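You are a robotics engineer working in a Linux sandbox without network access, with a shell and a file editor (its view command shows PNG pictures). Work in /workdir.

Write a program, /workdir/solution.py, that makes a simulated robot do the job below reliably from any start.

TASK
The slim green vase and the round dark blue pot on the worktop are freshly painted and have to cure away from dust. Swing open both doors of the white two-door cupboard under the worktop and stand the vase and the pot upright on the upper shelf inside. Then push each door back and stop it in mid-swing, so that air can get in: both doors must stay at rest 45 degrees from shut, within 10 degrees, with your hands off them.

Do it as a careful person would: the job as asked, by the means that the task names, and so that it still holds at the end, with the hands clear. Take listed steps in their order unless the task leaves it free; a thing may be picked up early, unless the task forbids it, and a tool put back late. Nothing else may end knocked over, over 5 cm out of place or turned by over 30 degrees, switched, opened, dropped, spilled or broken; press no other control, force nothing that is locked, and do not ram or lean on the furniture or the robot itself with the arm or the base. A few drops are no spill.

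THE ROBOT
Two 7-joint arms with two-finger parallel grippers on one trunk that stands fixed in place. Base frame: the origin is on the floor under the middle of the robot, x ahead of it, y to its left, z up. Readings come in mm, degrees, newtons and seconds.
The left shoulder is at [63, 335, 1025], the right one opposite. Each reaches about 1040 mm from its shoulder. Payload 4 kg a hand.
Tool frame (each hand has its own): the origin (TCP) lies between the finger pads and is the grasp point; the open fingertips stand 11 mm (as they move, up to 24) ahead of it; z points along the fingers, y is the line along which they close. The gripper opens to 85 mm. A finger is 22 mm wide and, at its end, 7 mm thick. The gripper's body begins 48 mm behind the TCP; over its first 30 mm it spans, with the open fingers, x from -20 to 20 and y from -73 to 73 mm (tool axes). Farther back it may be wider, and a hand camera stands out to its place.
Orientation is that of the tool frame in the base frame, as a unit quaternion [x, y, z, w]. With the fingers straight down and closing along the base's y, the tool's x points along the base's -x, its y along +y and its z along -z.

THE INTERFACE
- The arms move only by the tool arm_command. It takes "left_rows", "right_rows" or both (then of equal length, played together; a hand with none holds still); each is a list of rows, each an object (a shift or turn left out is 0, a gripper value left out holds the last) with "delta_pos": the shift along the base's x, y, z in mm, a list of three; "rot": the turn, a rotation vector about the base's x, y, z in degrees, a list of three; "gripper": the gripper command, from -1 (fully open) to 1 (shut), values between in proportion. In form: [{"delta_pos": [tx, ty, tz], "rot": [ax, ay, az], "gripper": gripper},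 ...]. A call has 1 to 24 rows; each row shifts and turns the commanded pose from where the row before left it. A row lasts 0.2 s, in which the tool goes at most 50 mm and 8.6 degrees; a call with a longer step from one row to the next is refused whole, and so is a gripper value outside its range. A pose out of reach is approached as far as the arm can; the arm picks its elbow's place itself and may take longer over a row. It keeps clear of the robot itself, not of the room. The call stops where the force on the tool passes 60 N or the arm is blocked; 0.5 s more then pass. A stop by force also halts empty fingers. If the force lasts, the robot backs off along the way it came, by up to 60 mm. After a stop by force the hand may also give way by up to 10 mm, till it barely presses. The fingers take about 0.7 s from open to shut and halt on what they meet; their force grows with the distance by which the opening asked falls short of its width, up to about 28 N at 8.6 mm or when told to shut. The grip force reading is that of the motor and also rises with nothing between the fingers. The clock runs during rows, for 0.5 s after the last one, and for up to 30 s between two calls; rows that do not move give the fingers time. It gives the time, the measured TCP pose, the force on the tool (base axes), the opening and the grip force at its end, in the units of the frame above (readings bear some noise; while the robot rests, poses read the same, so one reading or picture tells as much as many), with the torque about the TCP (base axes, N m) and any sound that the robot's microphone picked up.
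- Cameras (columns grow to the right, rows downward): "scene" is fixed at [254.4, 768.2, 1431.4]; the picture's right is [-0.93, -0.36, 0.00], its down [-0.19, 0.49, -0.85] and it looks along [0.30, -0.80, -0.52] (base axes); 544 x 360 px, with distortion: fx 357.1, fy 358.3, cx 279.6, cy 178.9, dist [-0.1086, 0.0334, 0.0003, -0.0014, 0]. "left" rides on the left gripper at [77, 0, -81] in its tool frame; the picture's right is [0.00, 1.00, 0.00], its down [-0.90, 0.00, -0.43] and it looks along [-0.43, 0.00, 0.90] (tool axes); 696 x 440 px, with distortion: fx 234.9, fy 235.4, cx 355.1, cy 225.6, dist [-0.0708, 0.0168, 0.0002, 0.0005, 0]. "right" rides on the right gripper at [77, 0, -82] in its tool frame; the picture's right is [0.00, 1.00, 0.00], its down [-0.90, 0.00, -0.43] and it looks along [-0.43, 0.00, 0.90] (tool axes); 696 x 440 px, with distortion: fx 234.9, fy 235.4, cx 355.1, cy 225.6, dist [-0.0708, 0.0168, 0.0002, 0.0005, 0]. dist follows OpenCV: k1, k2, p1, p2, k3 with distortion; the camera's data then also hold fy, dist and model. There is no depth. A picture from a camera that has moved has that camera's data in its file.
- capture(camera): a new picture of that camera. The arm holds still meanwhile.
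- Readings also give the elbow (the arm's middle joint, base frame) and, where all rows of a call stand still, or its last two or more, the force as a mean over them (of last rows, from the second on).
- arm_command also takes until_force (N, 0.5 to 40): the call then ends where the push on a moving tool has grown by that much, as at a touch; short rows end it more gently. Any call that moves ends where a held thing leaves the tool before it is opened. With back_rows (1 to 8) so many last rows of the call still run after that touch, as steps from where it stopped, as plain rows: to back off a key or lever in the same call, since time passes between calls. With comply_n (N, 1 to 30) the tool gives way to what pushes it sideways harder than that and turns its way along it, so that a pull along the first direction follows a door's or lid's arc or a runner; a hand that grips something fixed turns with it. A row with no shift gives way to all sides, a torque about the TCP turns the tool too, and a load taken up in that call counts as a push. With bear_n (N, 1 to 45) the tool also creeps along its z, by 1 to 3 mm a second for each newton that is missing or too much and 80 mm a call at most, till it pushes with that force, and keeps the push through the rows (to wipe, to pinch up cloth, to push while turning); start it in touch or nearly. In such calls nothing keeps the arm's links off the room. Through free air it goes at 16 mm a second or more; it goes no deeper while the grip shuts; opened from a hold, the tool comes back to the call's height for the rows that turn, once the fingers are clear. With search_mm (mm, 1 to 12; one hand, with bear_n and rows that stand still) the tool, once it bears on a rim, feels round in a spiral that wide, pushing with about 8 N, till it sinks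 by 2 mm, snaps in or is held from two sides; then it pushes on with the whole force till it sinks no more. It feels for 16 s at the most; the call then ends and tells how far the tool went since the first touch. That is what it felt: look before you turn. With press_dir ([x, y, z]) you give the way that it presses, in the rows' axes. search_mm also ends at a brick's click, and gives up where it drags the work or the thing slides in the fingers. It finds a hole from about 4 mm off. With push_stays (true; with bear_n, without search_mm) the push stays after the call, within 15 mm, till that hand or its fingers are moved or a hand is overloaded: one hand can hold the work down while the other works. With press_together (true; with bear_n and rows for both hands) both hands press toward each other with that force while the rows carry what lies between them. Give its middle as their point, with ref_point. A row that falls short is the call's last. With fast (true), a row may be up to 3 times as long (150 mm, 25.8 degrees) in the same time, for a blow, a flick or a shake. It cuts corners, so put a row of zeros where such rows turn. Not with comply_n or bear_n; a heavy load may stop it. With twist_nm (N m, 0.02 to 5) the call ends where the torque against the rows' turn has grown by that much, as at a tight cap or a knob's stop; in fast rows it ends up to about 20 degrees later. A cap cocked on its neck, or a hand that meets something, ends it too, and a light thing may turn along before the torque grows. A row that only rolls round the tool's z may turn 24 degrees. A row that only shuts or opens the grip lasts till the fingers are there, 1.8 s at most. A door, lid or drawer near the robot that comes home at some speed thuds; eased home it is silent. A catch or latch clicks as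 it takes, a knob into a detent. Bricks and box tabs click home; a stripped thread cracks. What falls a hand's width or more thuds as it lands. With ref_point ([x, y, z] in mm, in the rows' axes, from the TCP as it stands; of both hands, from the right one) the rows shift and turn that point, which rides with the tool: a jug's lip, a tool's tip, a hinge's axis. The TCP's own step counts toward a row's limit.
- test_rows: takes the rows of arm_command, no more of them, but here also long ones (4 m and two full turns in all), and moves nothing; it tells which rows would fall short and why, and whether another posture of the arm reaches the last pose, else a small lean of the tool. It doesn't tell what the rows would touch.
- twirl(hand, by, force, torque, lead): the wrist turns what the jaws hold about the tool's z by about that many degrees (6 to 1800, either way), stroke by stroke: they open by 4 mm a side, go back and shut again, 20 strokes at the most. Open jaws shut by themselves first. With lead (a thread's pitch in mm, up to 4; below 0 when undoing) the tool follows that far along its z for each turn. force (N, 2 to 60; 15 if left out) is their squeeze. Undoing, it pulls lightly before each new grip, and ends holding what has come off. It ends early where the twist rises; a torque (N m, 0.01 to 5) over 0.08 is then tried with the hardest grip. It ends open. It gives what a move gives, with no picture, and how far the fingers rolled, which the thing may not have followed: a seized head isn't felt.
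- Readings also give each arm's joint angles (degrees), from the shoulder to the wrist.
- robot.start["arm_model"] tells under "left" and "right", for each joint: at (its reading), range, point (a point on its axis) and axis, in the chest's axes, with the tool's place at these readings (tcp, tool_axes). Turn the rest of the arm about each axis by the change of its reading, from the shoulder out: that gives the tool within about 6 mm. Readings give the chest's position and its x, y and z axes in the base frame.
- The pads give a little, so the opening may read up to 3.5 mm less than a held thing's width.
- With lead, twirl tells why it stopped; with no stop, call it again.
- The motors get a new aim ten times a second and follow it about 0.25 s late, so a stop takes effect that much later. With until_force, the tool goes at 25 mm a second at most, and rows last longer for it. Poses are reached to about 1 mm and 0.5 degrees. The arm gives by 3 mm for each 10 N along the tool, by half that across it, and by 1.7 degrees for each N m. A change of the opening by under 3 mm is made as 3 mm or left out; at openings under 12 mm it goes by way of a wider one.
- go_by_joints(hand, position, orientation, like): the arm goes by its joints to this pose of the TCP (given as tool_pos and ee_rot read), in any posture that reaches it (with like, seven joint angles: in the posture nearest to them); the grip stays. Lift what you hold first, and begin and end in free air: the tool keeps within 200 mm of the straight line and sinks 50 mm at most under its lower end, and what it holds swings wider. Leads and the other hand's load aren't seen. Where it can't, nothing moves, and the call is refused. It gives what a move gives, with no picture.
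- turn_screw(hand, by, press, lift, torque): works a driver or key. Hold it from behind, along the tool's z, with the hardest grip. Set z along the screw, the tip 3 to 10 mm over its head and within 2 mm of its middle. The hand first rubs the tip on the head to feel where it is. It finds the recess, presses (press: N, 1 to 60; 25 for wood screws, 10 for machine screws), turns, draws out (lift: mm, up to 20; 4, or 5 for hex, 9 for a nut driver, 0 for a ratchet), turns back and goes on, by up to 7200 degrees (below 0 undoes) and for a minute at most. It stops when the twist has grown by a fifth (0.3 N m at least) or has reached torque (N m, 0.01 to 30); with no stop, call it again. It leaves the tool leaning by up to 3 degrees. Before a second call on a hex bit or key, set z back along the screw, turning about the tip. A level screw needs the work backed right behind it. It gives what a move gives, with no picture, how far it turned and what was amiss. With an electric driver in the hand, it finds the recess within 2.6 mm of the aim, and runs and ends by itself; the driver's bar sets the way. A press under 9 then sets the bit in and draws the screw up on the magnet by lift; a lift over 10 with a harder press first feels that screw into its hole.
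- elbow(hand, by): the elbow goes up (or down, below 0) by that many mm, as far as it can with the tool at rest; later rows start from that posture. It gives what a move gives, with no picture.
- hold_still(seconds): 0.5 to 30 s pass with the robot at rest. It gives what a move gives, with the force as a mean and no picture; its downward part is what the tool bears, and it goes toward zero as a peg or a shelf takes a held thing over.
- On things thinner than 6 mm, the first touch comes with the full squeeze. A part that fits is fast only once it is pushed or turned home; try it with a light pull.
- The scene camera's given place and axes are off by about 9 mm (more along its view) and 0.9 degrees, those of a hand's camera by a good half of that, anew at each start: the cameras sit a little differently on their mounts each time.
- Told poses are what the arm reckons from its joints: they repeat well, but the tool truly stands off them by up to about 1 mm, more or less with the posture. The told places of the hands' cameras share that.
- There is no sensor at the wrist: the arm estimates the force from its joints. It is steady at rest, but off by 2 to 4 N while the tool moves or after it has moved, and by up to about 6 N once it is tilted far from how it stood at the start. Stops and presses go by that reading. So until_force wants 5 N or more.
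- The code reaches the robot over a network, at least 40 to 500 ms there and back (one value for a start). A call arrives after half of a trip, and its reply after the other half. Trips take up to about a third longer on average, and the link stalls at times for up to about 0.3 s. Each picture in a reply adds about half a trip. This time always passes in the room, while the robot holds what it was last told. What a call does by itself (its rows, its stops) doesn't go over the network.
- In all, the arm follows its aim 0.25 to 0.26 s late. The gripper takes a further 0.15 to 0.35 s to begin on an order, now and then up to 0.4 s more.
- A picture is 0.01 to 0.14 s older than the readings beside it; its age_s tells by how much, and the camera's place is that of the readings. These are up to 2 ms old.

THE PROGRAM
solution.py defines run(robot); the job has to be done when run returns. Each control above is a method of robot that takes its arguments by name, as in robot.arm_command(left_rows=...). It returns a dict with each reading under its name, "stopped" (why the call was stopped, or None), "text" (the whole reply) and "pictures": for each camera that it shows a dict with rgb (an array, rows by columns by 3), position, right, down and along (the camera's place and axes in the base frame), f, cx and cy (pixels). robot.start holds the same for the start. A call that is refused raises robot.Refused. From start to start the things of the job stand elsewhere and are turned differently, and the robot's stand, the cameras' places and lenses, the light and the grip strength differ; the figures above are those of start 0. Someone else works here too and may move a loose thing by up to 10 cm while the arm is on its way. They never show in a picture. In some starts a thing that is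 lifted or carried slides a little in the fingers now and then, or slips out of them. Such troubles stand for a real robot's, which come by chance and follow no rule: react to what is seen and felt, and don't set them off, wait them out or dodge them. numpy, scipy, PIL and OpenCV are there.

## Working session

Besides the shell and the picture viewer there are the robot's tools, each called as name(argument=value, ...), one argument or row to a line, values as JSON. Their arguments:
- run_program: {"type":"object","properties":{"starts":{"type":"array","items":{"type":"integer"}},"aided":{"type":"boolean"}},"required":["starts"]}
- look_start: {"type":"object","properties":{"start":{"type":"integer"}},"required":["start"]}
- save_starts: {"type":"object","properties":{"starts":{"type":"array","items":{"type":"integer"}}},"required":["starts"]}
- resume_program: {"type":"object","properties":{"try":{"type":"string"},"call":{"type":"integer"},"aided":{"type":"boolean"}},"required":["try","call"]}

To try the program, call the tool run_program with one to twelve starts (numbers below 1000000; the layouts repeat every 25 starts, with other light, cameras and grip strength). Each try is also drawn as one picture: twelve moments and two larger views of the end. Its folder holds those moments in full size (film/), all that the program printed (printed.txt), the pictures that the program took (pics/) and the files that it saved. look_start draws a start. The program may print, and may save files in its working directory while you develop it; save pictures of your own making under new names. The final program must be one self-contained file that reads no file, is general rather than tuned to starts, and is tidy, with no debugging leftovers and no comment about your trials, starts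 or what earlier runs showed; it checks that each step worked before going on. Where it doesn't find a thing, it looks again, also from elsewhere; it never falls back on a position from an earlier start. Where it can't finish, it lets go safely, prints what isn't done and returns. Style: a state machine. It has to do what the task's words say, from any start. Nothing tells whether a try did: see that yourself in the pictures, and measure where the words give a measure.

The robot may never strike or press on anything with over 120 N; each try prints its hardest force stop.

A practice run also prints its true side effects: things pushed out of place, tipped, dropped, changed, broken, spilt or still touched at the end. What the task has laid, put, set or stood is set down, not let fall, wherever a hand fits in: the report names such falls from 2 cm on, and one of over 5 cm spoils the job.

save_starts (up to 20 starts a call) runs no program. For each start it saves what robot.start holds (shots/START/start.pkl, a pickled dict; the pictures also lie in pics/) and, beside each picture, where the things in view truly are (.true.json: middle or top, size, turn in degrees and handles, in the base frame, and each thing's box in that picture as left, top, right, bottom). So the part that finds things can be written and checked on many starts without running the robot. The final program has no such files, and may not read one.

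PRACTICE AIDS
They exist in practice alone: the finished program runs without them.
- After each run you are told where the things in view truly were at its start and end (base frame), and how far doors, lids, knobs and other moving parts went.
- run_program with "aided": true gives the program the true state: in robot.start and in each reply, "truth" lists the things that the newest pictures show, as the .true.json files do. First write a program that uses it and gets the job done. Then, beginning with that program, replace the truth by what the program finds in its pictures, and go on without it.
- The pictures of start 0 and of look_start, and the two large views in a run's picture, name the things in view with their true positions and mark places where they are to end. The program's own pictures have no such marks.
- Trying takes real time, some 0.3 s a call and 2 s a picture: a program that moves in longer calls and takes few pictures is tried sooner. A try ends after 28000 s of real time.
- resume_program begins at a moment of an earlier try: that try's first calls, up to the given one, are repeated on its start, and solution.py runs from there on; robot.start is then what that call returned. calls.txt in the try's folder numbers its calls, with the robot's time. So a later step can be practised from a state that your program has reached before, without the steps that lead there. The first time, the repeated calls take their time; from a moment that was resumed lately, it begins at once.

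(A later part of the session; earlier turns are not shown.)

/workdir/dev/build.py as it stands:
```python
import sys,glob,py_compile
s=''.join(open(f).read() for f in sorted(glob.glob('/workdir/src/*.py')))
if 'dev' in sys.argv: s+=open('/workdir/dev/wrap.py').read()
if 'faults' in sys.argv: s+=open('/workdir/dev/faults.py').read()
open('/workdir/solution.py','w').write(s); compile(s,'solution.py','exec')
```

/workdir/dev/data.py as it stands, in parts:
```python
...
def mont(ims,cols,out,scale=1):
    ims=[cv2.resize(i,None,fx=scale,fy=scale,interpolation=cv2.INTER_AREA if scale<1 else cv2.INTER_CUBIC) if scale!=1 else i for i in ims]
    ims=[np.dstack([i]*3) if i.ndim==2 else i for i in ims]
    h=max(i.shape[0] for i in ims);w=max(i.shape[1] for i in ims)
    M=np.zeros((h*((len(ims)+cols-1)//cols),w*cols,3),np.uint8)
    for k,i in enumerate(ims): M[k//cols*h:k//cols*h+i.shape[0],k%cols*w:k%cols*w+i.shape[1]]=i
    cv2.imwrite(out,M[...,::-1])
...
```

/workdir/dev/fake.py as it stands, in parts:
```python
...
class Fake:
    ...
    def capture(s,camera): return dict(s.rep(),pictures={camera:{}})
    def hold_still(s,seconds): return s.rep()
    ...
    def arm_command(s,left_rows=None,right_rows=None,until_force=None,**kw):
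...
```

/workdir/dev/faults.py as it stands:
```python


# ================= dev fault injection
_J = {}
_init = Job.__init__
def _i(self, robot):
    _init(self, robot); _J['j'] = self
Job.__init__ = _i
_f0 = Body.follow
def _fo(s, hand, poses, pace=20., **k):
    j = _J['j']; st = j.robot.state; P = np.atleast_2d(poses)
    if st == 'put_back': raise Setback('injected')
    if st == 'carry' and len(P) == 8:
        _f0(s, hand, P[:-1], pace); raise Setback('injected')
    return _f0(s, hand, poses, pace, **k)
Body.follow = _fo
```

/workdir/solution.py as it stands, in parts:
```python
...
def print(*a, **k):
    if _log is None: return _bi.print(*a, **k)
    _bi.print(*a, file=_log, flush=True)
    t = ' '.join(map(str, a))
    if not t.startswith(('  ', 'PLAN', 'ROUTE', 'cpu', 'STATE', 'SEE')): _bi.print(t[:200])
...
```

run_program(
  starts=[5019,5017,5013],
  aided=true,
)

```text
start 5019: the program ran to its end; ended at 415 s after 163 calls; force stops 0; side effects: none; picture: runs/025_start5019/film.png
truly, at the start (base frame, mm): left paint cupboard door middle [657.0, 103.0, 490.0], turned to 0.0 degrees (shut 0.0, open 108.0); right paint cupboard door middle [657.0, -345.0, 490.0], turned to 0.0 degrees (shut 0.0, open 108.0); poured vase middle [877.0, -156.0, 945.0], turned -9.0 degrees; marbled pot middle [683.0, -117.0, 920.0], turned 101.0 degrees; kitchen scale tare button middle [784.0, 94.0, 889.0], slid to -0.0 (shut 0.0, open 2.0)
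truly, at the end (base frame, mm): left paint cupboard door middle [497.0, 161.0, 490.0], turned to 44.5 degrees (shut 0.0, open 108.0); right paint cupboard door middle [495.0, -405.0, 490.0], turned to 45.1 degrees (shut 0.0, open 108.0); poured vase middle [776.0, 155.0, 575.0], turned -25.0 degrees; marbled pot middle [779.0, -45.0, 550.0], turned 115.0 degrees
truly, parts that move: left paint cupboard door turns from 0 (shut) to 108 (open) degrees: 0 at the start, 0 to 97 on the way, 44.5 at the end; right paint cupboard door turns from 0 (shut) to 108 (open) degrees: 0 at the start, 0 to 96.3 on the way, 45.1 at the end; kitchen scale tare button slides from 0 (shut) to 2 (open) mm: -0 at the start, -0 to -0 on the way, -0 at the end; second supply chest drawer slides from 0 (shut) to 445 (open) mm: 0 at the start, 0 to 0 on the way, 0 at the end; top supply chest drawer slides from 0 (shut) to 445 (open) mm: 0 at the start, 0 to 0 on the way, 0 at the end; third supply chest drawer slides from 0 (shut) to 445 (open) mm: 0 at the start, 0 to 0 on the way, 0 at the end
Setback in APPROACH: the planned way is no longer clear
The left door stands at 44.8 degrees.
The right door stands at 44.8 degrees.
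The job is done.

start 5017: the program ran to its end; ended at 432 s after 152 calls; force stops 0; side effects: none; picture: runs/025_start5017/film.png
truly, at the start (base frame, mm): left paint cupboard door middle [657.0, 403.0, 490.0], turned to 0.0 degrees (shut 0.0, open 108.0); right paint cupboard door middle [657.0, -45.0, 490.0], turned to 0.0 degrees (shut 0.0, open 108.0); poured vase middle [894.0, 111.0, 945.0], turned 37.0 degrees; marbled pot middle [729.0, 74.0, 920.0], turned -25.0 degrees
truly, at the end (base frame, mm): left paint cupboard door middle [497.0, 461.0, 490.0], turned to 44.5 degrees (shut 0.0, open 108.0); right paint cupboard door middle [495.0, -105.0, 490.0], turned to 45.3 degrees (shut 0.0, open 108.0); poured vase middle [779.0, -4.0, 575.0], turned 85.0 degrees; marbled pot middle [771.0, 131.0, 550.0], turned -6.0 degrees
truly, parts that move: left paint cupboard door turns from 0 (shut) to 108 (open) degrees: 0 at the start, 0 to 97.1 on the way, 44.5 at the end; right paint cupboard door turns from 0 (shut) to 108 (open) degrees: 0 at the start, 0 to 95.8 on the way, 45.3 at the end; kitchen scale tare button slides from 0 (shut) to 2 (open) mm: -0 at the start, -0 to -0 on the way, -0 at the end; top supply chest drawer slides from 0 (shut) to 445 (open) mm: 0 at the start, 0 to 0 on the way, 0 at the end
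The left door stands at 44.2 degrees.
The right door stands at 45.2 degrees.
The job is done.

start 5013: the program ran to its end; ended at 407 s after 158 calls; force stops 0; side effects: none; picture: runs/025_start5013/film.png
truly, at the start (base frame, mm): left paint cupboard door middle [604.0, 325.0, 490.0], turned to 0.0 degrees (shut 0.0, open 108.0); right paint cupboard door middle [921.0, 8.0, 490.0], turned to 0.0 degrees (shut 0.0, open 108.0); poured vase middle [873.0, 355.0, 945.0], turned -8.0 degrees; marbled pot middle [713.0, 267.0, 920.0], turned 104.0 degrees; kitchen scale tare button middle [640.0, 469.0, 889.0], slid to -0.0 (shut 0.0, open 2.0)
truly, at the end (base frame, mm): left paint cupboard door middle [451.0, 253.0, 490.0], turned to 44.3 degrees (shut 0.0, open 108.0); right paint cupboard door middle [849.0, -149.0, 490.0], turned to 45.2 degrees (shut 0.0, open 108.0); poured vase middle [806.0, 280.0, 575.0], turned 45.0 degrees; marbled pot middle [703.0, 405.0, 550.0], turned 90.0 degrees; sponge middle [177.0, 912.0, 886.0]; mixing cup middle [453.0, 636.0, 917.0], turned 45.0 degrees; top supply chest drawer middle [363.0, 829.0, 744.0], slid to 0.0 (shut 0.0, open 445.0)
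truly, parts that move: left paint cupboard door turns from 0 (shut) to 108 (open) degrees: 0 at the start, 0 to 79.2 on the way, 44.3 at the end; right paint cupboard door turns from 0 (shut) to 108 (open) degrees: 0 at the start, 0 to 95.5 on the way, 45.2 at the end; kitchen scale tare button slides from 0 (shut) to 2 (open) mm: -0 at the start, -0 to -0 on the way, -0 at the end; top supply chest drawer slides from 0 (shut) to 445 (open) mm: 0 at the start, 0 to 0 on the way, 0 at the end
The left door stands at 44.5 degrees.
The right door stands at 45.2 degrees.
The job is done.
```

```bash
cd /workdir && cat > dev/probe.py <<'E'
def run(robot):
    s = robot.start
    print(s.get("text", "")[:900])
    for cam in ("right", "left", "scene"):
        r = robot.capture(camera=cam)
        print(cam, [(t["name"], t.get("centre"), t.get("tilt")) for t in r.get("truth", []) if t["name"].endswith(("vase", "pot", "tub"))])
E
cp dev/probe.py solution.py
```

```text
(no output)
```

resume_program(
  try="024_start5019",
  call=84,
  aided=true,
)

```text
start 5019: the program ran to its end; ended at 200 s after 3 calls; force stops 0; side effects: green vase was dropped, not set down; poured vase was let fall 9 cm into its place; picture: runs/026_start5019/film.png
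truly, at the start (base frame, mm): left paint cupboard door middle [657.0, 103.0, 490.0], turned to 0.0 degrees (shut 0.0, open 108.0); right paint cupboard door middle [657.0, -345.0, 490.0], turned to 0.0 degrees (shut 0.0, open 108.0); poured vase middle [877.0, -156.0, 945.0], turned -9.0 degrees; marbled pot middle [683.0, -117.0, 920.0], turned 101.0 degrees; kitchen scale tare button middle [784.0, 94.0, 889.0], slid to -0.0 (shut 0.0, open 2.0)
truly, at the end (base frame, mm): left paint cupboard door middle [424.0, 346.0, 490.0], turned to 97.0 degrees (shut 0.0, open 108.0); right paint cupboard door middle [424.0, -584.0, 490.0], turned to 95.9 degrees (shut 0.0, open 108.0); poured vase middle [799.0, -122.0, 946.0], turned -6.0 degrees; top paint cupboard shelf top [930.0, -121.0, 500.0], turned -90.0 degrees; marbled pot middle [683.0, -117.0, 920.0], turned 101.0 degrees; kitchen scale tare button middle [784.0, 94.0, 889.0], slid to -0.0 (shut 0.0, open 2.0); white nozzle tip middle [1020.0, -170.0, 1077.0], turned -90.0 degrees; rinse tub middle [830.0, -301.0, 930.0], turned 0.0 degrees; white nozzle cap middle [1020.0, -170.0, 1053.0], turned -90.0 degrees; white squeeze bottle middle [1020.0, -170.0, 955.0], turned -90.0 degrees; kitchen scale middle [870.0, 149.0, 879.0], turned -90.0 degrees; white bottle cap middle [1080.0, -290.0, 1015.0], turned -90.0 degrees; white paint bottle middle [1080.0, -290.0, 945.0], turned -90.0 degrees
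truly, parts that move: left paint cupboard door turns from 0 (shut) to 108 (open) degrees: 0 at the start, 0 to 97 on the way, 97 at the end; right paint cupboard door turns from 0 (shut) to 108 (open) degrees: 0 at the start, 0 to 95.9 on the way, 95.9 at the end; kitchen scale tare button slides from 0 (shut) to 2 (open) mm: -0 at the start, -0 to -0 on the way, -0 at the end; top supply chest drawer slides from 0 (shut) to 445 (open) mm: 0 at the start, 0 to 0 on the way, 0 at the end; second supply chest drawer slides from 0 (shut) to 445 (open) mm: 0 at the start, 0 to 0 on the way, 0 at the end; third supply chest drawer slides from 0 (shut) to 445 (open) mm: 0 at the start, 0 to 0 on the way, 0 at the end
time: 199.9
left_tool_pos: [117.4, 579.9, 1051.9]
left_ee_rot: [0.798, 0.602, 0.035, 0.007]
left_contact_force: [2.4, -0.6, -0.6]
left_torque: [0.03, 0.27, 0.11]
left_gripper_width: 85.2
left_gripper_force: 0.1
left_joint angles: [-71.2, -8.6, 8.6, 113.4, -2.2, 72.8, 6.3]
left_elbow: [35.2, 272.9, 1441.0]
right_tool_pos: [726.9, -84.1, 1118.1]
right_ee_rot: [0.862, 0.116, 0.489, -0.068]
right_contact_force: [-3.6, -0.9, -0.1]
right_torque: [-0.08, -0.64, 0.05]
right_gripper_width: 0.0
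right_gripper_force: 19.9
right_joint angles: [-0.1, 26.9, -34.2, 91.8, 81.2, 21.0, -75.6]
right_elbow: [247.0, -337.0, 1402.0]
right joints allow a turn about the tool's z of: [230.0, -250.0]
chest position: [-0.2, 0.0, 1024.6]
chest axes: [[1.0, 0.0, 0.0], [0.0, 1.0, 0.0], [0.0, 0.0, 1.0]]
stopped in row 8 (right hand): the held thing left the tool; the commanded pose is now the measured one
right [('poured vase', [801.0, -120.0, 946.0], 2), ('marbled pot', [683.0, -117.0, 920.0], 0), ('rinse tub', [830.0, -301.0, 930.0], 0)]
left [('poured vase', [800.0, -122.0, 946.0], 1), ('marbled pot', [683.0, -117.0, 920.0], 0), ('rinse tub', [830.0, -301.0, 930.0], 0)]
scene [('poured vase', [800.0, -125.0, 946.0], 2), ('marbled pot', [683.0, -117.0, 920.0], 0), ('rinse tub', [830.0, -301.0, 930.0], 0)]
```

```bash
cd /workdir && python3 - <<'E'
import sys; sys.path.insert(0,'/workdir/dev')
import cv2,glob,json
from data import mont
for s in ('5017','5013'):
    calls=[l.split() for l in open(f'runs/024_start{s}/calls.txt') if l[0].isdigit()]
    caps=[c[0] for c in calls if c[-1]=='capture']
    fs=sorted(glob.glob(f'runs/024_start{s}/pics/*.png'))[3:]
    print(s,len(caps),len(fs),[(c,f.split('/')[-1][:-4]) for c,f in zip(caps,fs)][14:])
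    ims=[]
    for c,f in list(zip(caps,fs))[15:]:
        if 'scene' in f: continue
        im=cv2.imread(f)[...,::-1].copy(); cv2.putText(im,f'{s} call {c}',(10,30),0,1,(255,0,0),2); ims.append(im)
    mont(ims[:16],4,f'/tmp/m{s}.png',0.5)
E
```

```text
5017 38 38 [('90', '119_left'), ('96', '126_scene'), ('102', '133_left'), ('104', '136_left'), ('106', '138_left'), ('109', '141_left'), ('117', '150_scene'), ('121', '155_left'), ('123', '157_left'), ('125', '159_left'), ('128', '162_left'), ('137', '173_scene'), ('143', '180_right'), ('145', '182_right'), ('147', '184_right'), ('150', '187_right'), ('153', '191_right'), ('158', '196_right'), ('168', '207_left'), ('175', '215_left'), ('183', '224_right'), ('190', '231_right'), ('194', '236_scene'), ('195', '237_scene')]
5013 34 34 [('88', '116_left'), ('95', '124_scene'), ('100', '130_left'), ('102', '132_left'), ('104', '135_left'), ('107', '138_left'), ('116', '148_scene'), ('119', '152_left'), ('120', '153_left'), ('122', '155_left'), ('124', '157_left'), ('127', '161_left'), ('130', '164_left'), ('135', '170_left'), ('149', '185_left'), ('156', '193_left'), ('165', '203_right'), ('172', '211_right'), ('177', '216_scene'), ('178', '217_scene')]
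```

View /tmp/m5017.png

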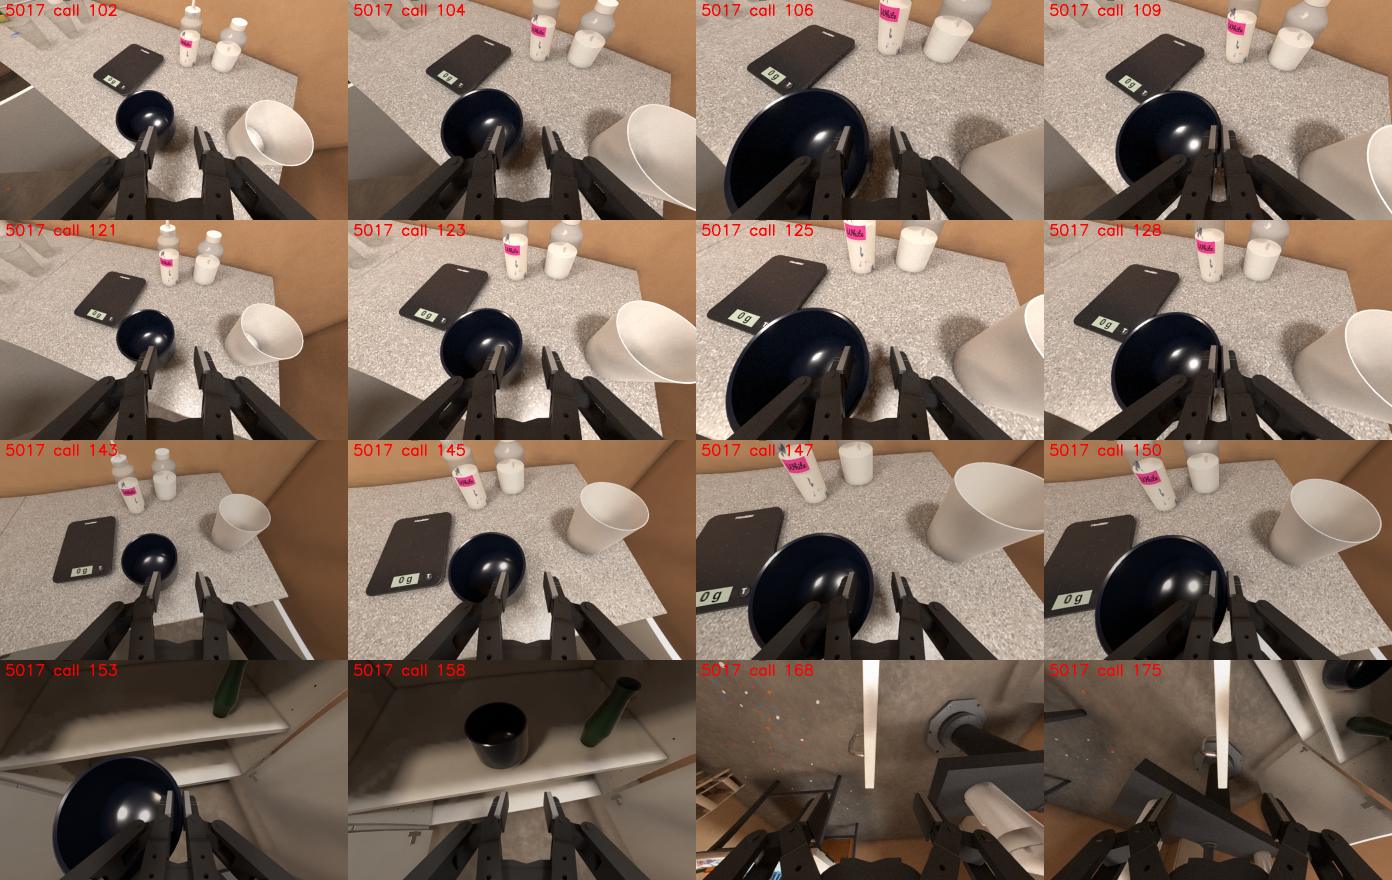

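```bash
cd /workdir && cat > dev/probe.py <<'E'
import numpy as np
from scipy.spatial.transform import Rotation
np.set_printoptions(precision=1, suppress=True)
def run(robot):
    s = robot.start
    hand = min(("left", "right"), key=lambda h: -s[h + "_tool_pos"][0])
    def show(tag, r):
        t = next(t for t in robot.capture(camera=hand)["truth"] if t["name"].endswith("pot"))
        ax = Rotation.from_quat(r[hand + "_ee_rot"]).as_matrix(); tcp = np.array(r[hand + "_tool_pos"])
        y = ax[:, 1]; f = np.cross([0, 0, 1], y); d = np.array(t["centre"]) - tcp
        print(tag, hand, "tcp", tcp, "pitch %.0f" % np.degrees(np.arcsin(-ax[2, 2])), "pot ahead %.1f aside %.1f up %.1f" % (d @ f, d @ y, d[2]), "tilt", t["tilt"],
              "w", r[hand + "_gripper_width"], "gf", r[hand + "_gripper_force"], "F", r[hand + "_contact_force"], (r.get("stopped") or "")[:60])
    show("before", s)
    show("shut", robot.arm_command(**{hand + "_rows": [{"gripper": 1}]}))
    show("lift", robot.arm_command(**{hand + "_rows": [{"delta_pos": [0, 0, z]} for z in (3.75, 7.5, 7.5, 7.5, 3.75)]}))
    show("hold", robot.hold_still(seconds=2))
E
cp dev/probe.py solution.py
```

```text
(no output)
```

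resume_program(
  try="024_start5017",
  call=106,
  aided=true,
)

```text
start 5017: the program ran to its end; ended at 311 s after 7 calls; force stops 0; side effects: dark pot is still touched; picture: runs/027_start5017/film.png
truly, at the start (base frame, mm): left paint cupboard door middle [657.0, 403.0, 490.0], turned to 0.0 degrees (shut 0.0, open 108.0); right paint cupboard door middle [657.0, -45.0, 490.0], turned to 0.0 degrees (shut 0.0, open 108.0); poured vase middle [894.0, 111.0, 945.0], turned 37.0 degrees; marbled pot middle [729.0, 74.0, 920.0], turned -25.0 degrees
truly, at the end (base frame, mm): left paint cupboard door middle [424.0, 647.0, 490.0], turned to 97.2 degrees (shut 0.0, open 108.0); right paint cupboard door middle [424.0, -283.0, 490.0], turned to 95.6 degrees (shut 0.0, open 108.0); poured vase middle [774.0, -51.0, 575.0], turned 67.0 degrees; marbled pot middle [745.0, 77.0, 920.0], turned -45.0 degrees; rinse tub middle [830.0, -162.0, 930.0], turned 0.0 degrees; kitchen scale tare button middle [784.0, 233.0, 889.0], slid to -0.0 (shut 0.0, open 2.0); white squeeze bottle middle [1020.0, 130.0, 955.0], turned -90.0 degrees; white nozzle cap middle [1020.0, 130.0, 1053.0], turned -90.0 degrees; kitchen scale middle [870.0, 288.0, 879.0], turned -90.0 degrees; white bottle cap middle [1080.0, 10.0, 1015.0], turned -90.0 degrees; white paint bottle middle [1080.0, 10.0, 945.0], turned -90.0 degrees
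truly, parts that move: left paint cupboard door turns from 0 (shut) to 108 (open) degrees: 0 at the start, 0 to 97.3 on the way, 97.2 at the end; right paint cupboard door turns from 0 (shut) to 108 (open) degrees: 0 at the start, 0 to 95.6 on the way, 95.6 at the end; kitchen scale tare button slides from 0 (shut) to 2 (open) mm: -0 at the start, -0 to -0 on the way, -0 at the end; top supply chest drawer slides from 0 (shut) to 445 (open) mm: 0 at the start, 0 to 0 on the way, 0 at the end
before left tcp [761.4  21.4 961.6] pitch 38 pot ahead 0.7 aside -61.7 up -41.6 tilt 0 w 40.5 gf 0.6 F [0.5, 1.6, 0.5] 
shut left tcp [760.7  20.5 960.8] pitch 38 pot ahead -3.4 aside -56.1 up -38.8 tilt 3 w 11.2 gf 35.8 F [1.5, 0.8, 0.3] 
lift left tcp [760.7  21.1 989.6] pitch 38 pot ahead 15.9 aside -56.1 up -69.6 tilt 0 w 4.1 gf 33.0 F [1.7, -1.2, -1.1] 
hold left tcp [760.8  21.2 989.6] pitch 38 pot ahead 16.5 aside -55.7 up -69.6 tilt 0 w 4.1 gf 32.4 F [1.5, -0.8, -1.0]
```

```bash
cd /workdir && cat dev/exp_grip.py | head -40; cat > dev/probe.py <<'E'
import numpy as np
from scipy.spatial.transform import Rotation
np.set_printoptions(precision=1, suppress=True)
CASES = [(0, -4, 0, 0)]
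def run(robot):
    s = robot.start
    hand = min(("left", "right"), key=lambda h: -s[h + "_tool_pos"][0])
    R = hand + "_rows"
    def rel(r):
        t = next(t for t in robot.capture(camera=hand)["truth"] if t["name"].endswith("pot"))
        ax = Rotation.from_quat(r[hand + "_ee_rot"]).as_matrix(); tcp = np.array(r[hand + "_tool_pos"])
        y = ax[:, 1]; f = np.cross([0, 0, 1], y); d = np.array(t["centre"]) - tcp
        return f, y, d, t["tilt"], np.degrees(np.arcsin(-ax[2, 2]))
    def show(r):
        f, y, d, tilt, pitch = rel(r)
        return "[%.0f %.0f %.0f t%d w%.1f%s]" % (d @ f, d @ y, d[2], tilt, r[hand + "_gripper_width"], " STOP" if r.get("stopped") else "")
    r = s
    for ahead, aside, up, pitch in CASES:
        f, y, d, _, p = rel(r); sg = np.sign(d @ y)
        move = d - (ahead * f + sg * aside * y + np.array([0, 0, up]))
        axis = np.cross([0, 0, 1], f)
        r = robot.arm_command(**{R: [{"delta_pos": (move / 5).tolist(), "rot": (axis * (pitch - p) / 5).tolist()}] * 5})
        out = [show(r)]
        r = robot.arm_command(**{R: [{"gripper": 1}]}); out.append(show(r))
        r = robot.arm_command(**{R: [{"delta_pos": [0, 0, z]} for z in (3.75, 7.5, 7.5, 7.5, 3.75)]}); out.append(show(r))
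        print((ahead, aside, up, pitch), *out)
        r = robot.arm_command(**{R: [{"delta_pos": [0, 0, -4]}] * 8}, until_force=6)
        r = robot.arm_command(**{R: [{"gripper": 0.06}]})
E
sed -i 's/^CASES = .*/CASES = [(0, 58, -40, 38), (0, 62, -40, 38), (0, 58, -40, 38), (0, 54, -40, 38), (0, 62, -42, 38), (-5, 58, -40, 38), (5, 58, -40, 38), (0, 58, -36, 38), (0, 58, -44, 38)]/' dev/probe.py; cp dev/probe.py solution.py
```

```text
import dataclasses
def _run(robot):
    job = Job(robot); body, room = job.body, job.room
    room.cupboard = cup = robot.true_cupboard()
    for h in HANDS: body.park(h)
    body.picture('scene')
    room.things = {k: robot.true_thing(k) for k in (VASE, POT)}
    foot = room.things[POT]
    hand = 'right' if foot[1] < 0 else 'left'
    def way_for(aside):
        def way(slant):
            legs = []
            for p in (40, 46):
                grip = grip_pose(POT, foot, aside, cup.yaw + slant, np.full(len(slant), p))
                legs.append(Leg('ready%d' % p, clear_of(POT, grip, 140)[:, None], over_worktop=True))
                legs.append(Leg('reach%d' % p, between(clear_of(POT, grip, 140), grip, 4), 40, touch={'pot': GRIPPER}, over_worktop=True))
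                legs.append(Leg('back%d' % p, between(grip, clear_of(POT, grip, 140), 4), 40, touch={'pot': GRIPPER}, over_worktop=True))
            return legs, np.abs(slant) / 300
        return way
    plan = job.planner.best('x', [(hand, way_for(a), {'slant': (-60, 60)}) for a in (1, -1)])
    g = plan.legs['reach40'][-1]; yaw = g[3]
    aside = np.sign(tool_axes(g)[:, 1] @ (foot - g[:3]))
    body.set_opening(hand, 40); body.begin(plan, True)
    def state():
        body.picture(hand); t = robot.truth['marbled pot']
        return body.axes(hand).T @ (np.array(t['centre']) - body.tcp(hand)), t['tilt'], body.width(hand)
    for pitch, depth, short in ((40, 10, 0), (40, 15, 0), (40, 15, 5), (40, 20, 5), (40, 20, 10), (45, 15, 0), (45, 20, 5), (45, 25, 8)):
        body.picture(hand); foot = robot.true_thing(POT)
        grip = np.array([foot[0], foot[1], 970 - depth, yaw, pitch]); grip[:3] -= aside * 57 * tool_axes(grip)[:, 1]; grip[:2] -= short * heading(yaw)
        body.follow(hand, shifted(grip, up=45), 20)
        touched = body.feel(hand, grip, 5)
        z = body.tcp(hand)[2]
        body.picture(hand); moved = robot.true_thing(POT) - foot
        if touched: grip[2] = z + 2; body.follow(hand, grip)
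        body.set_opening(hand, 0)
        body.follow(hand, shifted(grip, up=25), 15)
        a = state()
        body.play(hand, [{'delta_pos': [0, 0, d]} for d in (45, -45, 45, -45, 45, -45)])
        b = state()
```

resume_program(
  try="024_start5017",
  call=106,
  aided=true,
)

```text
start 5017: the program ran to its end; ended at 421 s after 81 calls; force stops 0; side effects: none; picture: runs/028_start5017/film.png
truly, at the start (base frame, mm): left paint cupboard door middle [657.0, 403.0, 490.0], turned to 0.0 degrees (shut 0.0, open 108.0); right paint cupboard door middle [657.0, -45.0, 490.0], turned to 0.0 degrees (shut 0.0, open 108.0); poured vase middle [894.0, 111.0, 945.0], turned 37.0 degrees; marbled pot middle [729.0, 74.0, 920.0], turned -25.0 degrees
truly, at the end (base frame, mm): left paint cupboard door middle [424.0, 647.0, 490.0], turned to 97.2 degrees (shut 0.0, open 108.0); right paint cupboard door middle [424.0, -283.0, 490.0], turned to 95.6 degrees (shut 0.0, open 108.0); poured vase middle [774.0, -51.0, 575.0], turned 67.0 degrees; marbled pot middle [746.0, 39.0, 920.0], turned -16.0 degrees; rinse tub middle [830.0, -162.0, 930.0], turned 0.0 degrees; kitchen scale tare button middle [784.0, 233.0, 889.0], slid to -0.0 (shut 0.0, open 2.0); white squeeze bottle middle [1020.0, 130.0, 955.0], turned -90.0 degrees; white nozzle cap middle [1020.0, 130.0, 1053.0], turned -90.0 degrees; white paint bottle middle [1080.0, 10.0, 945.0], turned -90.0 degrees; white bottle cap middle [1080.0, 10.0, 1015.0], turned -90.0 degrees; kitchen scale middle [870.0, 288.0, 879.0], turned -90.0 degrees
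truly, parts that move: left paint cupboard door turns from 0 (shut) to 108 (open) degrees: 0 at the start, 0 to 97.2 on the way, 97.2 at the end; right paint cupboard door turns from 0 (shut) to 108 (open) degrees: 0 at the start, 0 to 95.6 on the way, 95.6 at the end; kitchen scale tare button slides from 0 (shut) to 2 (open) mm: -0 at the start, -0 to -0 on the way, -0 at the end
(0, 58, -40, 38) [1 -59 -40 t0 w40.0] [-5 -56 -38 t3 w11.6] [-5 -56 -37 t3 w11.6]
(0, 62, -40, 38) [-4 -57 -37 t1 w40.5] [-4 -55 -36 t4 w12.0] [-4 -55 -36 t4 w11.6]
(0, 58, -40, 38) [0 -58 -40 t0 w40.5] [-2 -55 -40 t1 w11.2] [-1 -54 -42 t1 w11.2]
(0, 54, -40, 38) [-0 -54 -40 t0 w40.5] [-3 -54 -40 t1 w11.2] [-1 -53 -41 t2 w11.2]
(0, 62, -42, 38) [1 -62 -42 t0 w40.5] [-1 -55 -43 t0 w10.8] [-1 -55 -43 t1 w10.8]
(-5, 58, -40, 38) [-5 -57 -40 t0 w40.5] [-4 -54 -40 t0 w11.6] [-4 -54 -40 t1 w11.6]
(5, 58, -40, 38) [5 -57 -42 t0 w40.5] [-0 -57 -40 t3 w10.8] [1 -57 -40 t4 w9.9]
(0, 58, -36, 38) [0 -58 -40 t0 w40.0] [-3 -55 -38 t3 w12.0] [-1 -56 -39 t3 w11.2]
(0, 58, -44, 38) [0 -58 -45 t0 w39.6] [-0 -55 -43 t1 w9.9] [-0 -55 -44 t1 w9.9]
```

```bash
cd /workdir && python3 - <<'E'
import re,numpy as np
s=open('dev/probe.py').read()
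cases=[(0.7,61.7,-41.6,38)]
rng=np.random.default_rng(1)
for i in range(44): cases.append((round(rng.uniform(-6,6)),round(rng.uniform(48,67)),round(rng.uniform(-44,-38)),38))
s=re.sub(r'CASES = .*','CASES = '+repr(cases),s)
s=s.replace('''        move = d - (''','''        if r is not s:
            r = robot.arm_command(**{R: [{"delta_pos": [0, 0, (-42 - d[2]) * -0.2]}] * 5}); f, y, d, _, p = rel(r)
        move = d - (''')
# keep the pot near its place: carry it back toward where it began while lifted
s=s.replace('''        r = robot.arm_command(**{R: [{"delta_pos": [0, 0, -4]}] * 8}''','''        if r[hand + "_gripper_width"] > 7:
            back = (np.array(s[hand + "_tool_pos"]) - r[hand + "_tool_pos"]) * [1, 1, 0]
            r = robot.arm_command(**{R: [{"delta_pos": (back / 3).tolist()}] * 3})
        r = robot.arm_command(**{R: [{"delta_pos": [0, 0, -4]}] * 8}''')
s=s.replace('print((ahead, aside, up, pitch), *out)','print(*out)')
open('dev/probe.py','w').write(s)
E
cp dev/probe.py solution.py
```

```text
(no output)
```

resume_program(
  try="024_start5017",
  call=106,
  aided=true,
)

```text
start 5017: the program ran to its end; ended at 1097 s after 537 calls; force stops 0; side effects: none; picture: runs/029_start5017/film.png
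truly, at the start (base frame, mm): left paint cupboard door middle [657.0, 403.0, 490.0], turned to 0.0 degrees (shut 0.0, open 108.0); right paint cupboard door middle [657.0, -45.0, 490.0], turned to 0.0 degrees (shut 0.0, open 108.0); poured vase middle [894.0, 111.0, 945.0], turned 37.0 degrees; marbled pot middle [729.0, 74.0, 920.0], turned -25.0 degrees
truly, at the end (base frame, mm): left paint cupboard door middle [424.0, 647.0, 490.0], turned to 97.2 degrees (shut 0.0, open 108.0); right paint cupboard door middle [424.0, -283.0, 490.0], turned to 95.6 degrees (shut 0.0, open 108.0); poured vase middle [774.0, -51.0, 575.0], turned 67.0 degrees; marbled pot middle [730.0, 65.0, 920.0], turned -16.0 degrees; rinse tub middle [830.0, -162.0, 930.0], turned 0.0 degrees; kitchen scale tare button middle [784.0, 233.0, 889.0], slid to -0.0 (shut 0.0, open 2.0); white squeeze bottle middle [1020.0, 130.0, 955.0], turned -90.0 degrees; white nozzle cap middle [1020.0, 130.0, 1053.0], turned -90.0 degrees; kitchen scale middle [870.0, 288.0, 879.0], turned -90.0 degrees; white paint bottle middle [1080.0, 10.0, 945.0], turned -90.0 degrees; white bottle cap middle [1080.0, 10.0, 1015.0], turned -90.0 degrees
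truly, parts that move: left paint cupboard door turns from 0 (shut) to 108 (open) degrees: 0 at the start, 0 to 97.2 on the way, 97.2 at the end; right paint cupboard door turns from 0 (shut) to 108 (open) degrees: 0 at the start, 0 to 95.6 on the way, 95.6 at the end; kitchen scale tare button slides from 0 (shut) to 2 (open) mm: -0 at the start, -0 to -0 on the way, -0 at the end
-2 -54 -42 t1 w11.2] [-0 -53 -43 t2 w11.2]
[-4 -54 -39 t0 w40.5] [-4 -54 -40 t0 w11.6] [-3 -54 -40 t1 w11.6]
[-3 -56 -39 t0 w40.5] [-3 -55 -40 t1 w11.6] [-2 -54 -40 t1 w11.6]
[5 -61 -41 t1 w40.0] [2 -57 -40 t4 w9.7] [2 -57 -40 t4 w9.7]
[-3 -51 -36 t0 w40.0] [-5 -55 -36 t3 w13.6] [1 -55 -37 t6 w10.8]
[0 -50 -41 t0 w40.5] [-3 -55 -42 t1 w11.2] [6 -57 -71 t0 w4.1 STOP]
[2 -59 -41 t0 w40.0] [-3 -55 -40 t2 w11.2] [-2 -55 -39 t2 w11.2]
[-6 -58 -41 t0 w39.6] [-3 -57 -40 t3 w10.8] [-3 -56 -39 t3 w10.8]
[-5 -61 -40 t0 w40.5] [-4 -56 -38 t3 w11.2] [-4 -56 -38 t3 w11.2]
[1 -53 -40 t0 w39.6] [-2 -54 -40 t1 w11.2] [-1 -54 -41 t2 w11.2]
[-1 -58 -40 t0 w40.5] [-0 -56 -39 t3 w10.8] [1 -54 -42 t4 w10.4]
[-3 -64 -41 t0 w40.0] [-3 -54 -42 t0 w11.2] [-3 -54 -41 t0 w11.2]
[2 -51 -38 t0 w39.6] [-4 -55 -37 t3 w13.6] [1 -56 -37 t6 w10.8]
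[-5 -50 -39 t0 w40.0] [-5 -54 -39 t1 w12.0] [-5 -54 -38 t2 w12.0]
[3 -63 -40 t2 w40.5] [1 -58 -37 t6 w10.4] [3 -56 -42 t4 w9.7]
[-3 -48 -40 t0 w40.0] [-4 -54 -40 t0 w11.6] [-4 -54 -40 t1 w11.6]
[3 -64 -43 t0 w40.5] [0 -57 -40 t4 w9.9] [1 -56 -42 t3 w9.7]
[-3 -59 -40 t0 w40.5] [-1 -56 -37 t4 w11.2] [0 -55 -40 t4 w10.8]
[6 -51 -41 t0 w40.5] [0 -56 -41 t2 w10.8] [10 -57 -51 t4 w8.8]
[5 -56 -42 t0 w40.0] [-1 -56 -40 t2 w10.8] [-1 -56 -39 t2 w10.8]
[-6 -61 -39 t0 w40.5] [-4 -55 -38 t2 w12.0] [-4 -55 -38 t2 w12.0]
[3 -62 -38 t3 w40.5] [1 -57 -37 t5 w10.4] [2 -55 -41 t4 w9.9]
[-2 -63 -43 t0 w40.5] [-0 -57 -40 t3 w9.7] [-0 -57 -40 t4 w9.7]
[4 -49 -39 t0 w40.0] [-4 -54 -40 t1 w12.7] [2 -57 -39 t4 w9.9]
[-4 -56 -42 t0 w39.6] [-2 -56 -41 t1 w10.8] [-2 -56 -40 t2 w10.8]
[1 -51 -42 t0 w40.5] [-1 -55 -42 t1 w10.8] [-0 -55 -42 t1 w10.8]
[-6 -53 -40 t0 w40.5] [-3 -54 -40 t1 w11.6] [-3 -55 -40 t1 w11.6]
[-6 -60 -43 t0 w40.0] [-2 -56 -39 t3 w10.4] [-2 -57 -40 t3 w10.4]
[2 -59 -41 t0 w40.0] [-2 -55 -42 t1 w11.2] [-1 -55 -43 t1 w10.8]
[3 -59 -40 t1 w40.5] [-1 -56 -38 t4 w11.2] [3 -57 -39 t5 w9.9]
[-2 -59 -44 t0 w40.5] [-0 -56 -42 t2 w9.7] [-0 -57 -42 t3 w9.7]
[6 -54 -42 t0 w40.0] [-0 -56 -43 t1 w9.9] [1 -56 -43 t2 w9.9]
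[-5 -53 -39 t0 w39.6] [-3 -55 -40 t2 w11.6] [-2 -54 -40 t2 w11.6]
[2 -50 -41 t0 w40.0] [-1 -55 -42 t1 w11.2] [0 -55 -43 t1 w10.8]
[-1 -60 -41 t0 w40.5] [-0 -56 -42 t2 w10.8] [0 -55 -42 t2 w10.8]
[0 -62 -42 t1 w40.5] [1 -57 -39 t4 w9.9] [2 -56 -41 t3 w9.9]
[-2 -58 -42 t0 w40.5] [-3 -55 -42 t0 w10.8] [-1 -55 -42 t1 w10.8]
[-5 -53 -42 t0 w40.5] [-2 -56 -40 t3 w10.4] [-2 -56 -39 t3 w10.4]
[-2 -54 -42 t0 w40.0] [-3 -55 -40 t1 w11.2] [-3 -54 -40 t1 w11.2]
```

```bash
cd /workdir && python3 dev/build.py && md5sum solution.py dev/final_v1.py && wc -l solution.py && cat src/10_head.py
```

```text
603fac3ce0324cdd87052c92d08503b6  solution.py
603fac3ce0324cdd87052c92d08503b6  dev/final_v1.py
1587 solution.py
"""Put the vase and the pot on the upper shelf of the cupboard and leave both doors at 45 degrees.

The job is a state machine (class Job). Cameras give the place of the cupboard, its doors and
the things; a model of the arms and the room chooses grips and routes that keep clear of
everything else. Lengths are in mm and angles in degrees. A tool pose is the row
[x, y, z, yaw, pitch]: the fingers head along yaw, dip by pitch and close along a level line.
"""
from collections import Counter
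from contextlib import suppress
from dataclasses import dataclass, field
from enum import Enum, auto

import cv2
import numpy as np
from scipy.ndimage import gaussian_filter1d, map_coordinates, maximum_filter1d, median_filter
from scipy.optimize import least_squares
from scipy.spatial.transform import Rotation, Slerp

HANDS = ("left", "right")
SIDE = {"left": 1, "right": -1}

# The furniture, in the cupboard's frame: the origin is on the floor under the seam between the
# door faces, u points into the cupboard, v to the left and z up.
HINGE_V = 449.0
DOOR_WIDTH, DOOR_THICK, DOOR_BOTTOM, DOOR_TOP = 447.0, 18.0, 152.0, 827.0
HANDLE_ALONG, HANDLE_OUT, HANDLE_Z, HANDLE_WIDTH = 402.5, 38.0, 710.0, (6, 17)
TOP_FRONT, TOP_END, TOP_UNDER, TOP_Z = -30.0, 450.0, 830.0, 870.0
SHELF_FRONT, SHELF_Z, CEILING_Z, INNER_V = 35.0, 500.0, 812.0, 431.0
BACK_WALL, SIDE_WALL = 570.0, -870.0
PLATE = ([-110, -455, 700], [170, 455, 740])

SELF_CLOSING, AJAR, WIDE_OPEN, AIRING = 7.0, 32.0, 96.0, 45.0
FULL_OPENING = 85.0
HAND_CAMERA = np.array([77.0, 0.0, -81.0])


@dataclass(frozen=True)
class Kind:
    """A round thing's outline and the way that it is held."""
    name: str
    levels: tuple       # heights above its foot
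    radii: tuple        # its radius at these heights
    grip_height: float = 0
    grip_aside: float = 0   # from its axis to the TCP, along the closing line
    grip_short: float = 0   # how far the TCP stays behind the gripped spot
    pitches: tuple = ()
    opening: float = FULL_OPENING
    held_width: tuple = ()

    @property
    def height(self):
        return self.levels[-1]

    @property
    def radius(self):
        return max(self.radii)


VASE = Kind("vase", (0, 45, 52, 94, 125, 134, 151), (24.5, 32, 32.3, 24.5, 19, 18, 21.5),
            grip_height=130, grip_aside=0, grip_short=6, pitches=(18, 34), opening=85, held_width=(28, 52))
POT = Kind("pot", (0, 5, 15, 33, 73, 100), (46, 53, 61.5, 64, 61.5, 59.5),
           grip_height=90, grip_aside=58, grip_short=0, pitches=(38, 43), opening=40, held_width=(3, 18))
TUB = Kind("tub", (0, 120), (48, 64))


class Setback(Exception):
    """A step did not work."""


class NoWay(Setback):
    """No move was found that keeps clear of everything."""


def heading(yaw):
    yaw = np.radians(yaw)
    return np.stack([np.cos(yaw), np.sin(yaw)], -1)


def turned(xy, yaw):
    c, s = np.cos(np.radians(yaw)), np.sin(np.radians(yaw))
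    return np.stack([c * xy[..., 0] - s * xy[..., 1], s * xy[..., 0] + c * xy[..., 1]], -1)


def columns(*values):
    return np.stack(np.broadcast_arrays(*values), -1).astype(float)


def tool_axes(pose):
    """Rotation matrices of tool poses; the camera is on top."""
    yaw, pitch = np.radians(pose[..., 3]), np.radians(pose[..., 4])
    z = columns(np.cos(yaw) * np.cos(pitch), np.sin(yaw) * np.cos(pitch), -np.sin(pitch))
    y = columns(np.sin(yaw), -np.cos(yaw), 0)
    return np.stack([np.cross(y, z), y, z], -1)


def shifted(pose, back=0.0, up=0.0):
    """The pose drawn back along the fingers and raised."""
    pose = np.array(pose, float)
    pose[..., :3] -= np.asarray(back)[..., None] * tool_axes(pose)[..., 2]
    pose[..., 2] += up
    return pose


def between(start, end, steps):
    """Poses (candidates, steps, 5) on the line from start, left out, to end."""
    share = np.linspace(0, 1, steps + 1)[1:, None]
    return start[:, None] + share * (end - start)[:, None]


@dataclass
class Cupboard:
    """Where the cupboard stands in the base frame."""
    x: float
    y: float
    yaw: float

    def to_base(self, points):
        points = np.array(points, float)
        points[..., :2] = turned(points[..., :2], self.yaw) + [self.x, self.y]
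        return points

    def from_base(self, points):
        points = np.array(points, float)
        points[..., :2] = turned(points[..., :2] - [self.x, self.y], -self.yaw)
        return points

    def door_yaw(self, door, angle):
        """The heading that meets a door's outer face squarely."""
        return self.yaw - SIDE[door] * angle

    def door_point(self, door, angle, along, inward, z):
        """A point given by its distance from the hinge and its depth behind the outer face."""
        side, a = SIDE[door], np.radians(angle)
        u = inward * np.cos(a) - along * np.sin(a)
        v = side * (HINGE_V - along * np.cos(a) - inward * np.sin(a))
        return self.to_base(columns(u, v, z))

    def door_angle_at(self, door, point, inward):
        """The angle of a door that has the point at the given depth behind its outer face."""
        u, v, _ = self.from_base(point)
        across = HINGE_V - SIDE[door] * v
        return np.degrees(np.arctan2(-u, across) + np.arcsin(inward / np.hypot(u, across)))
```

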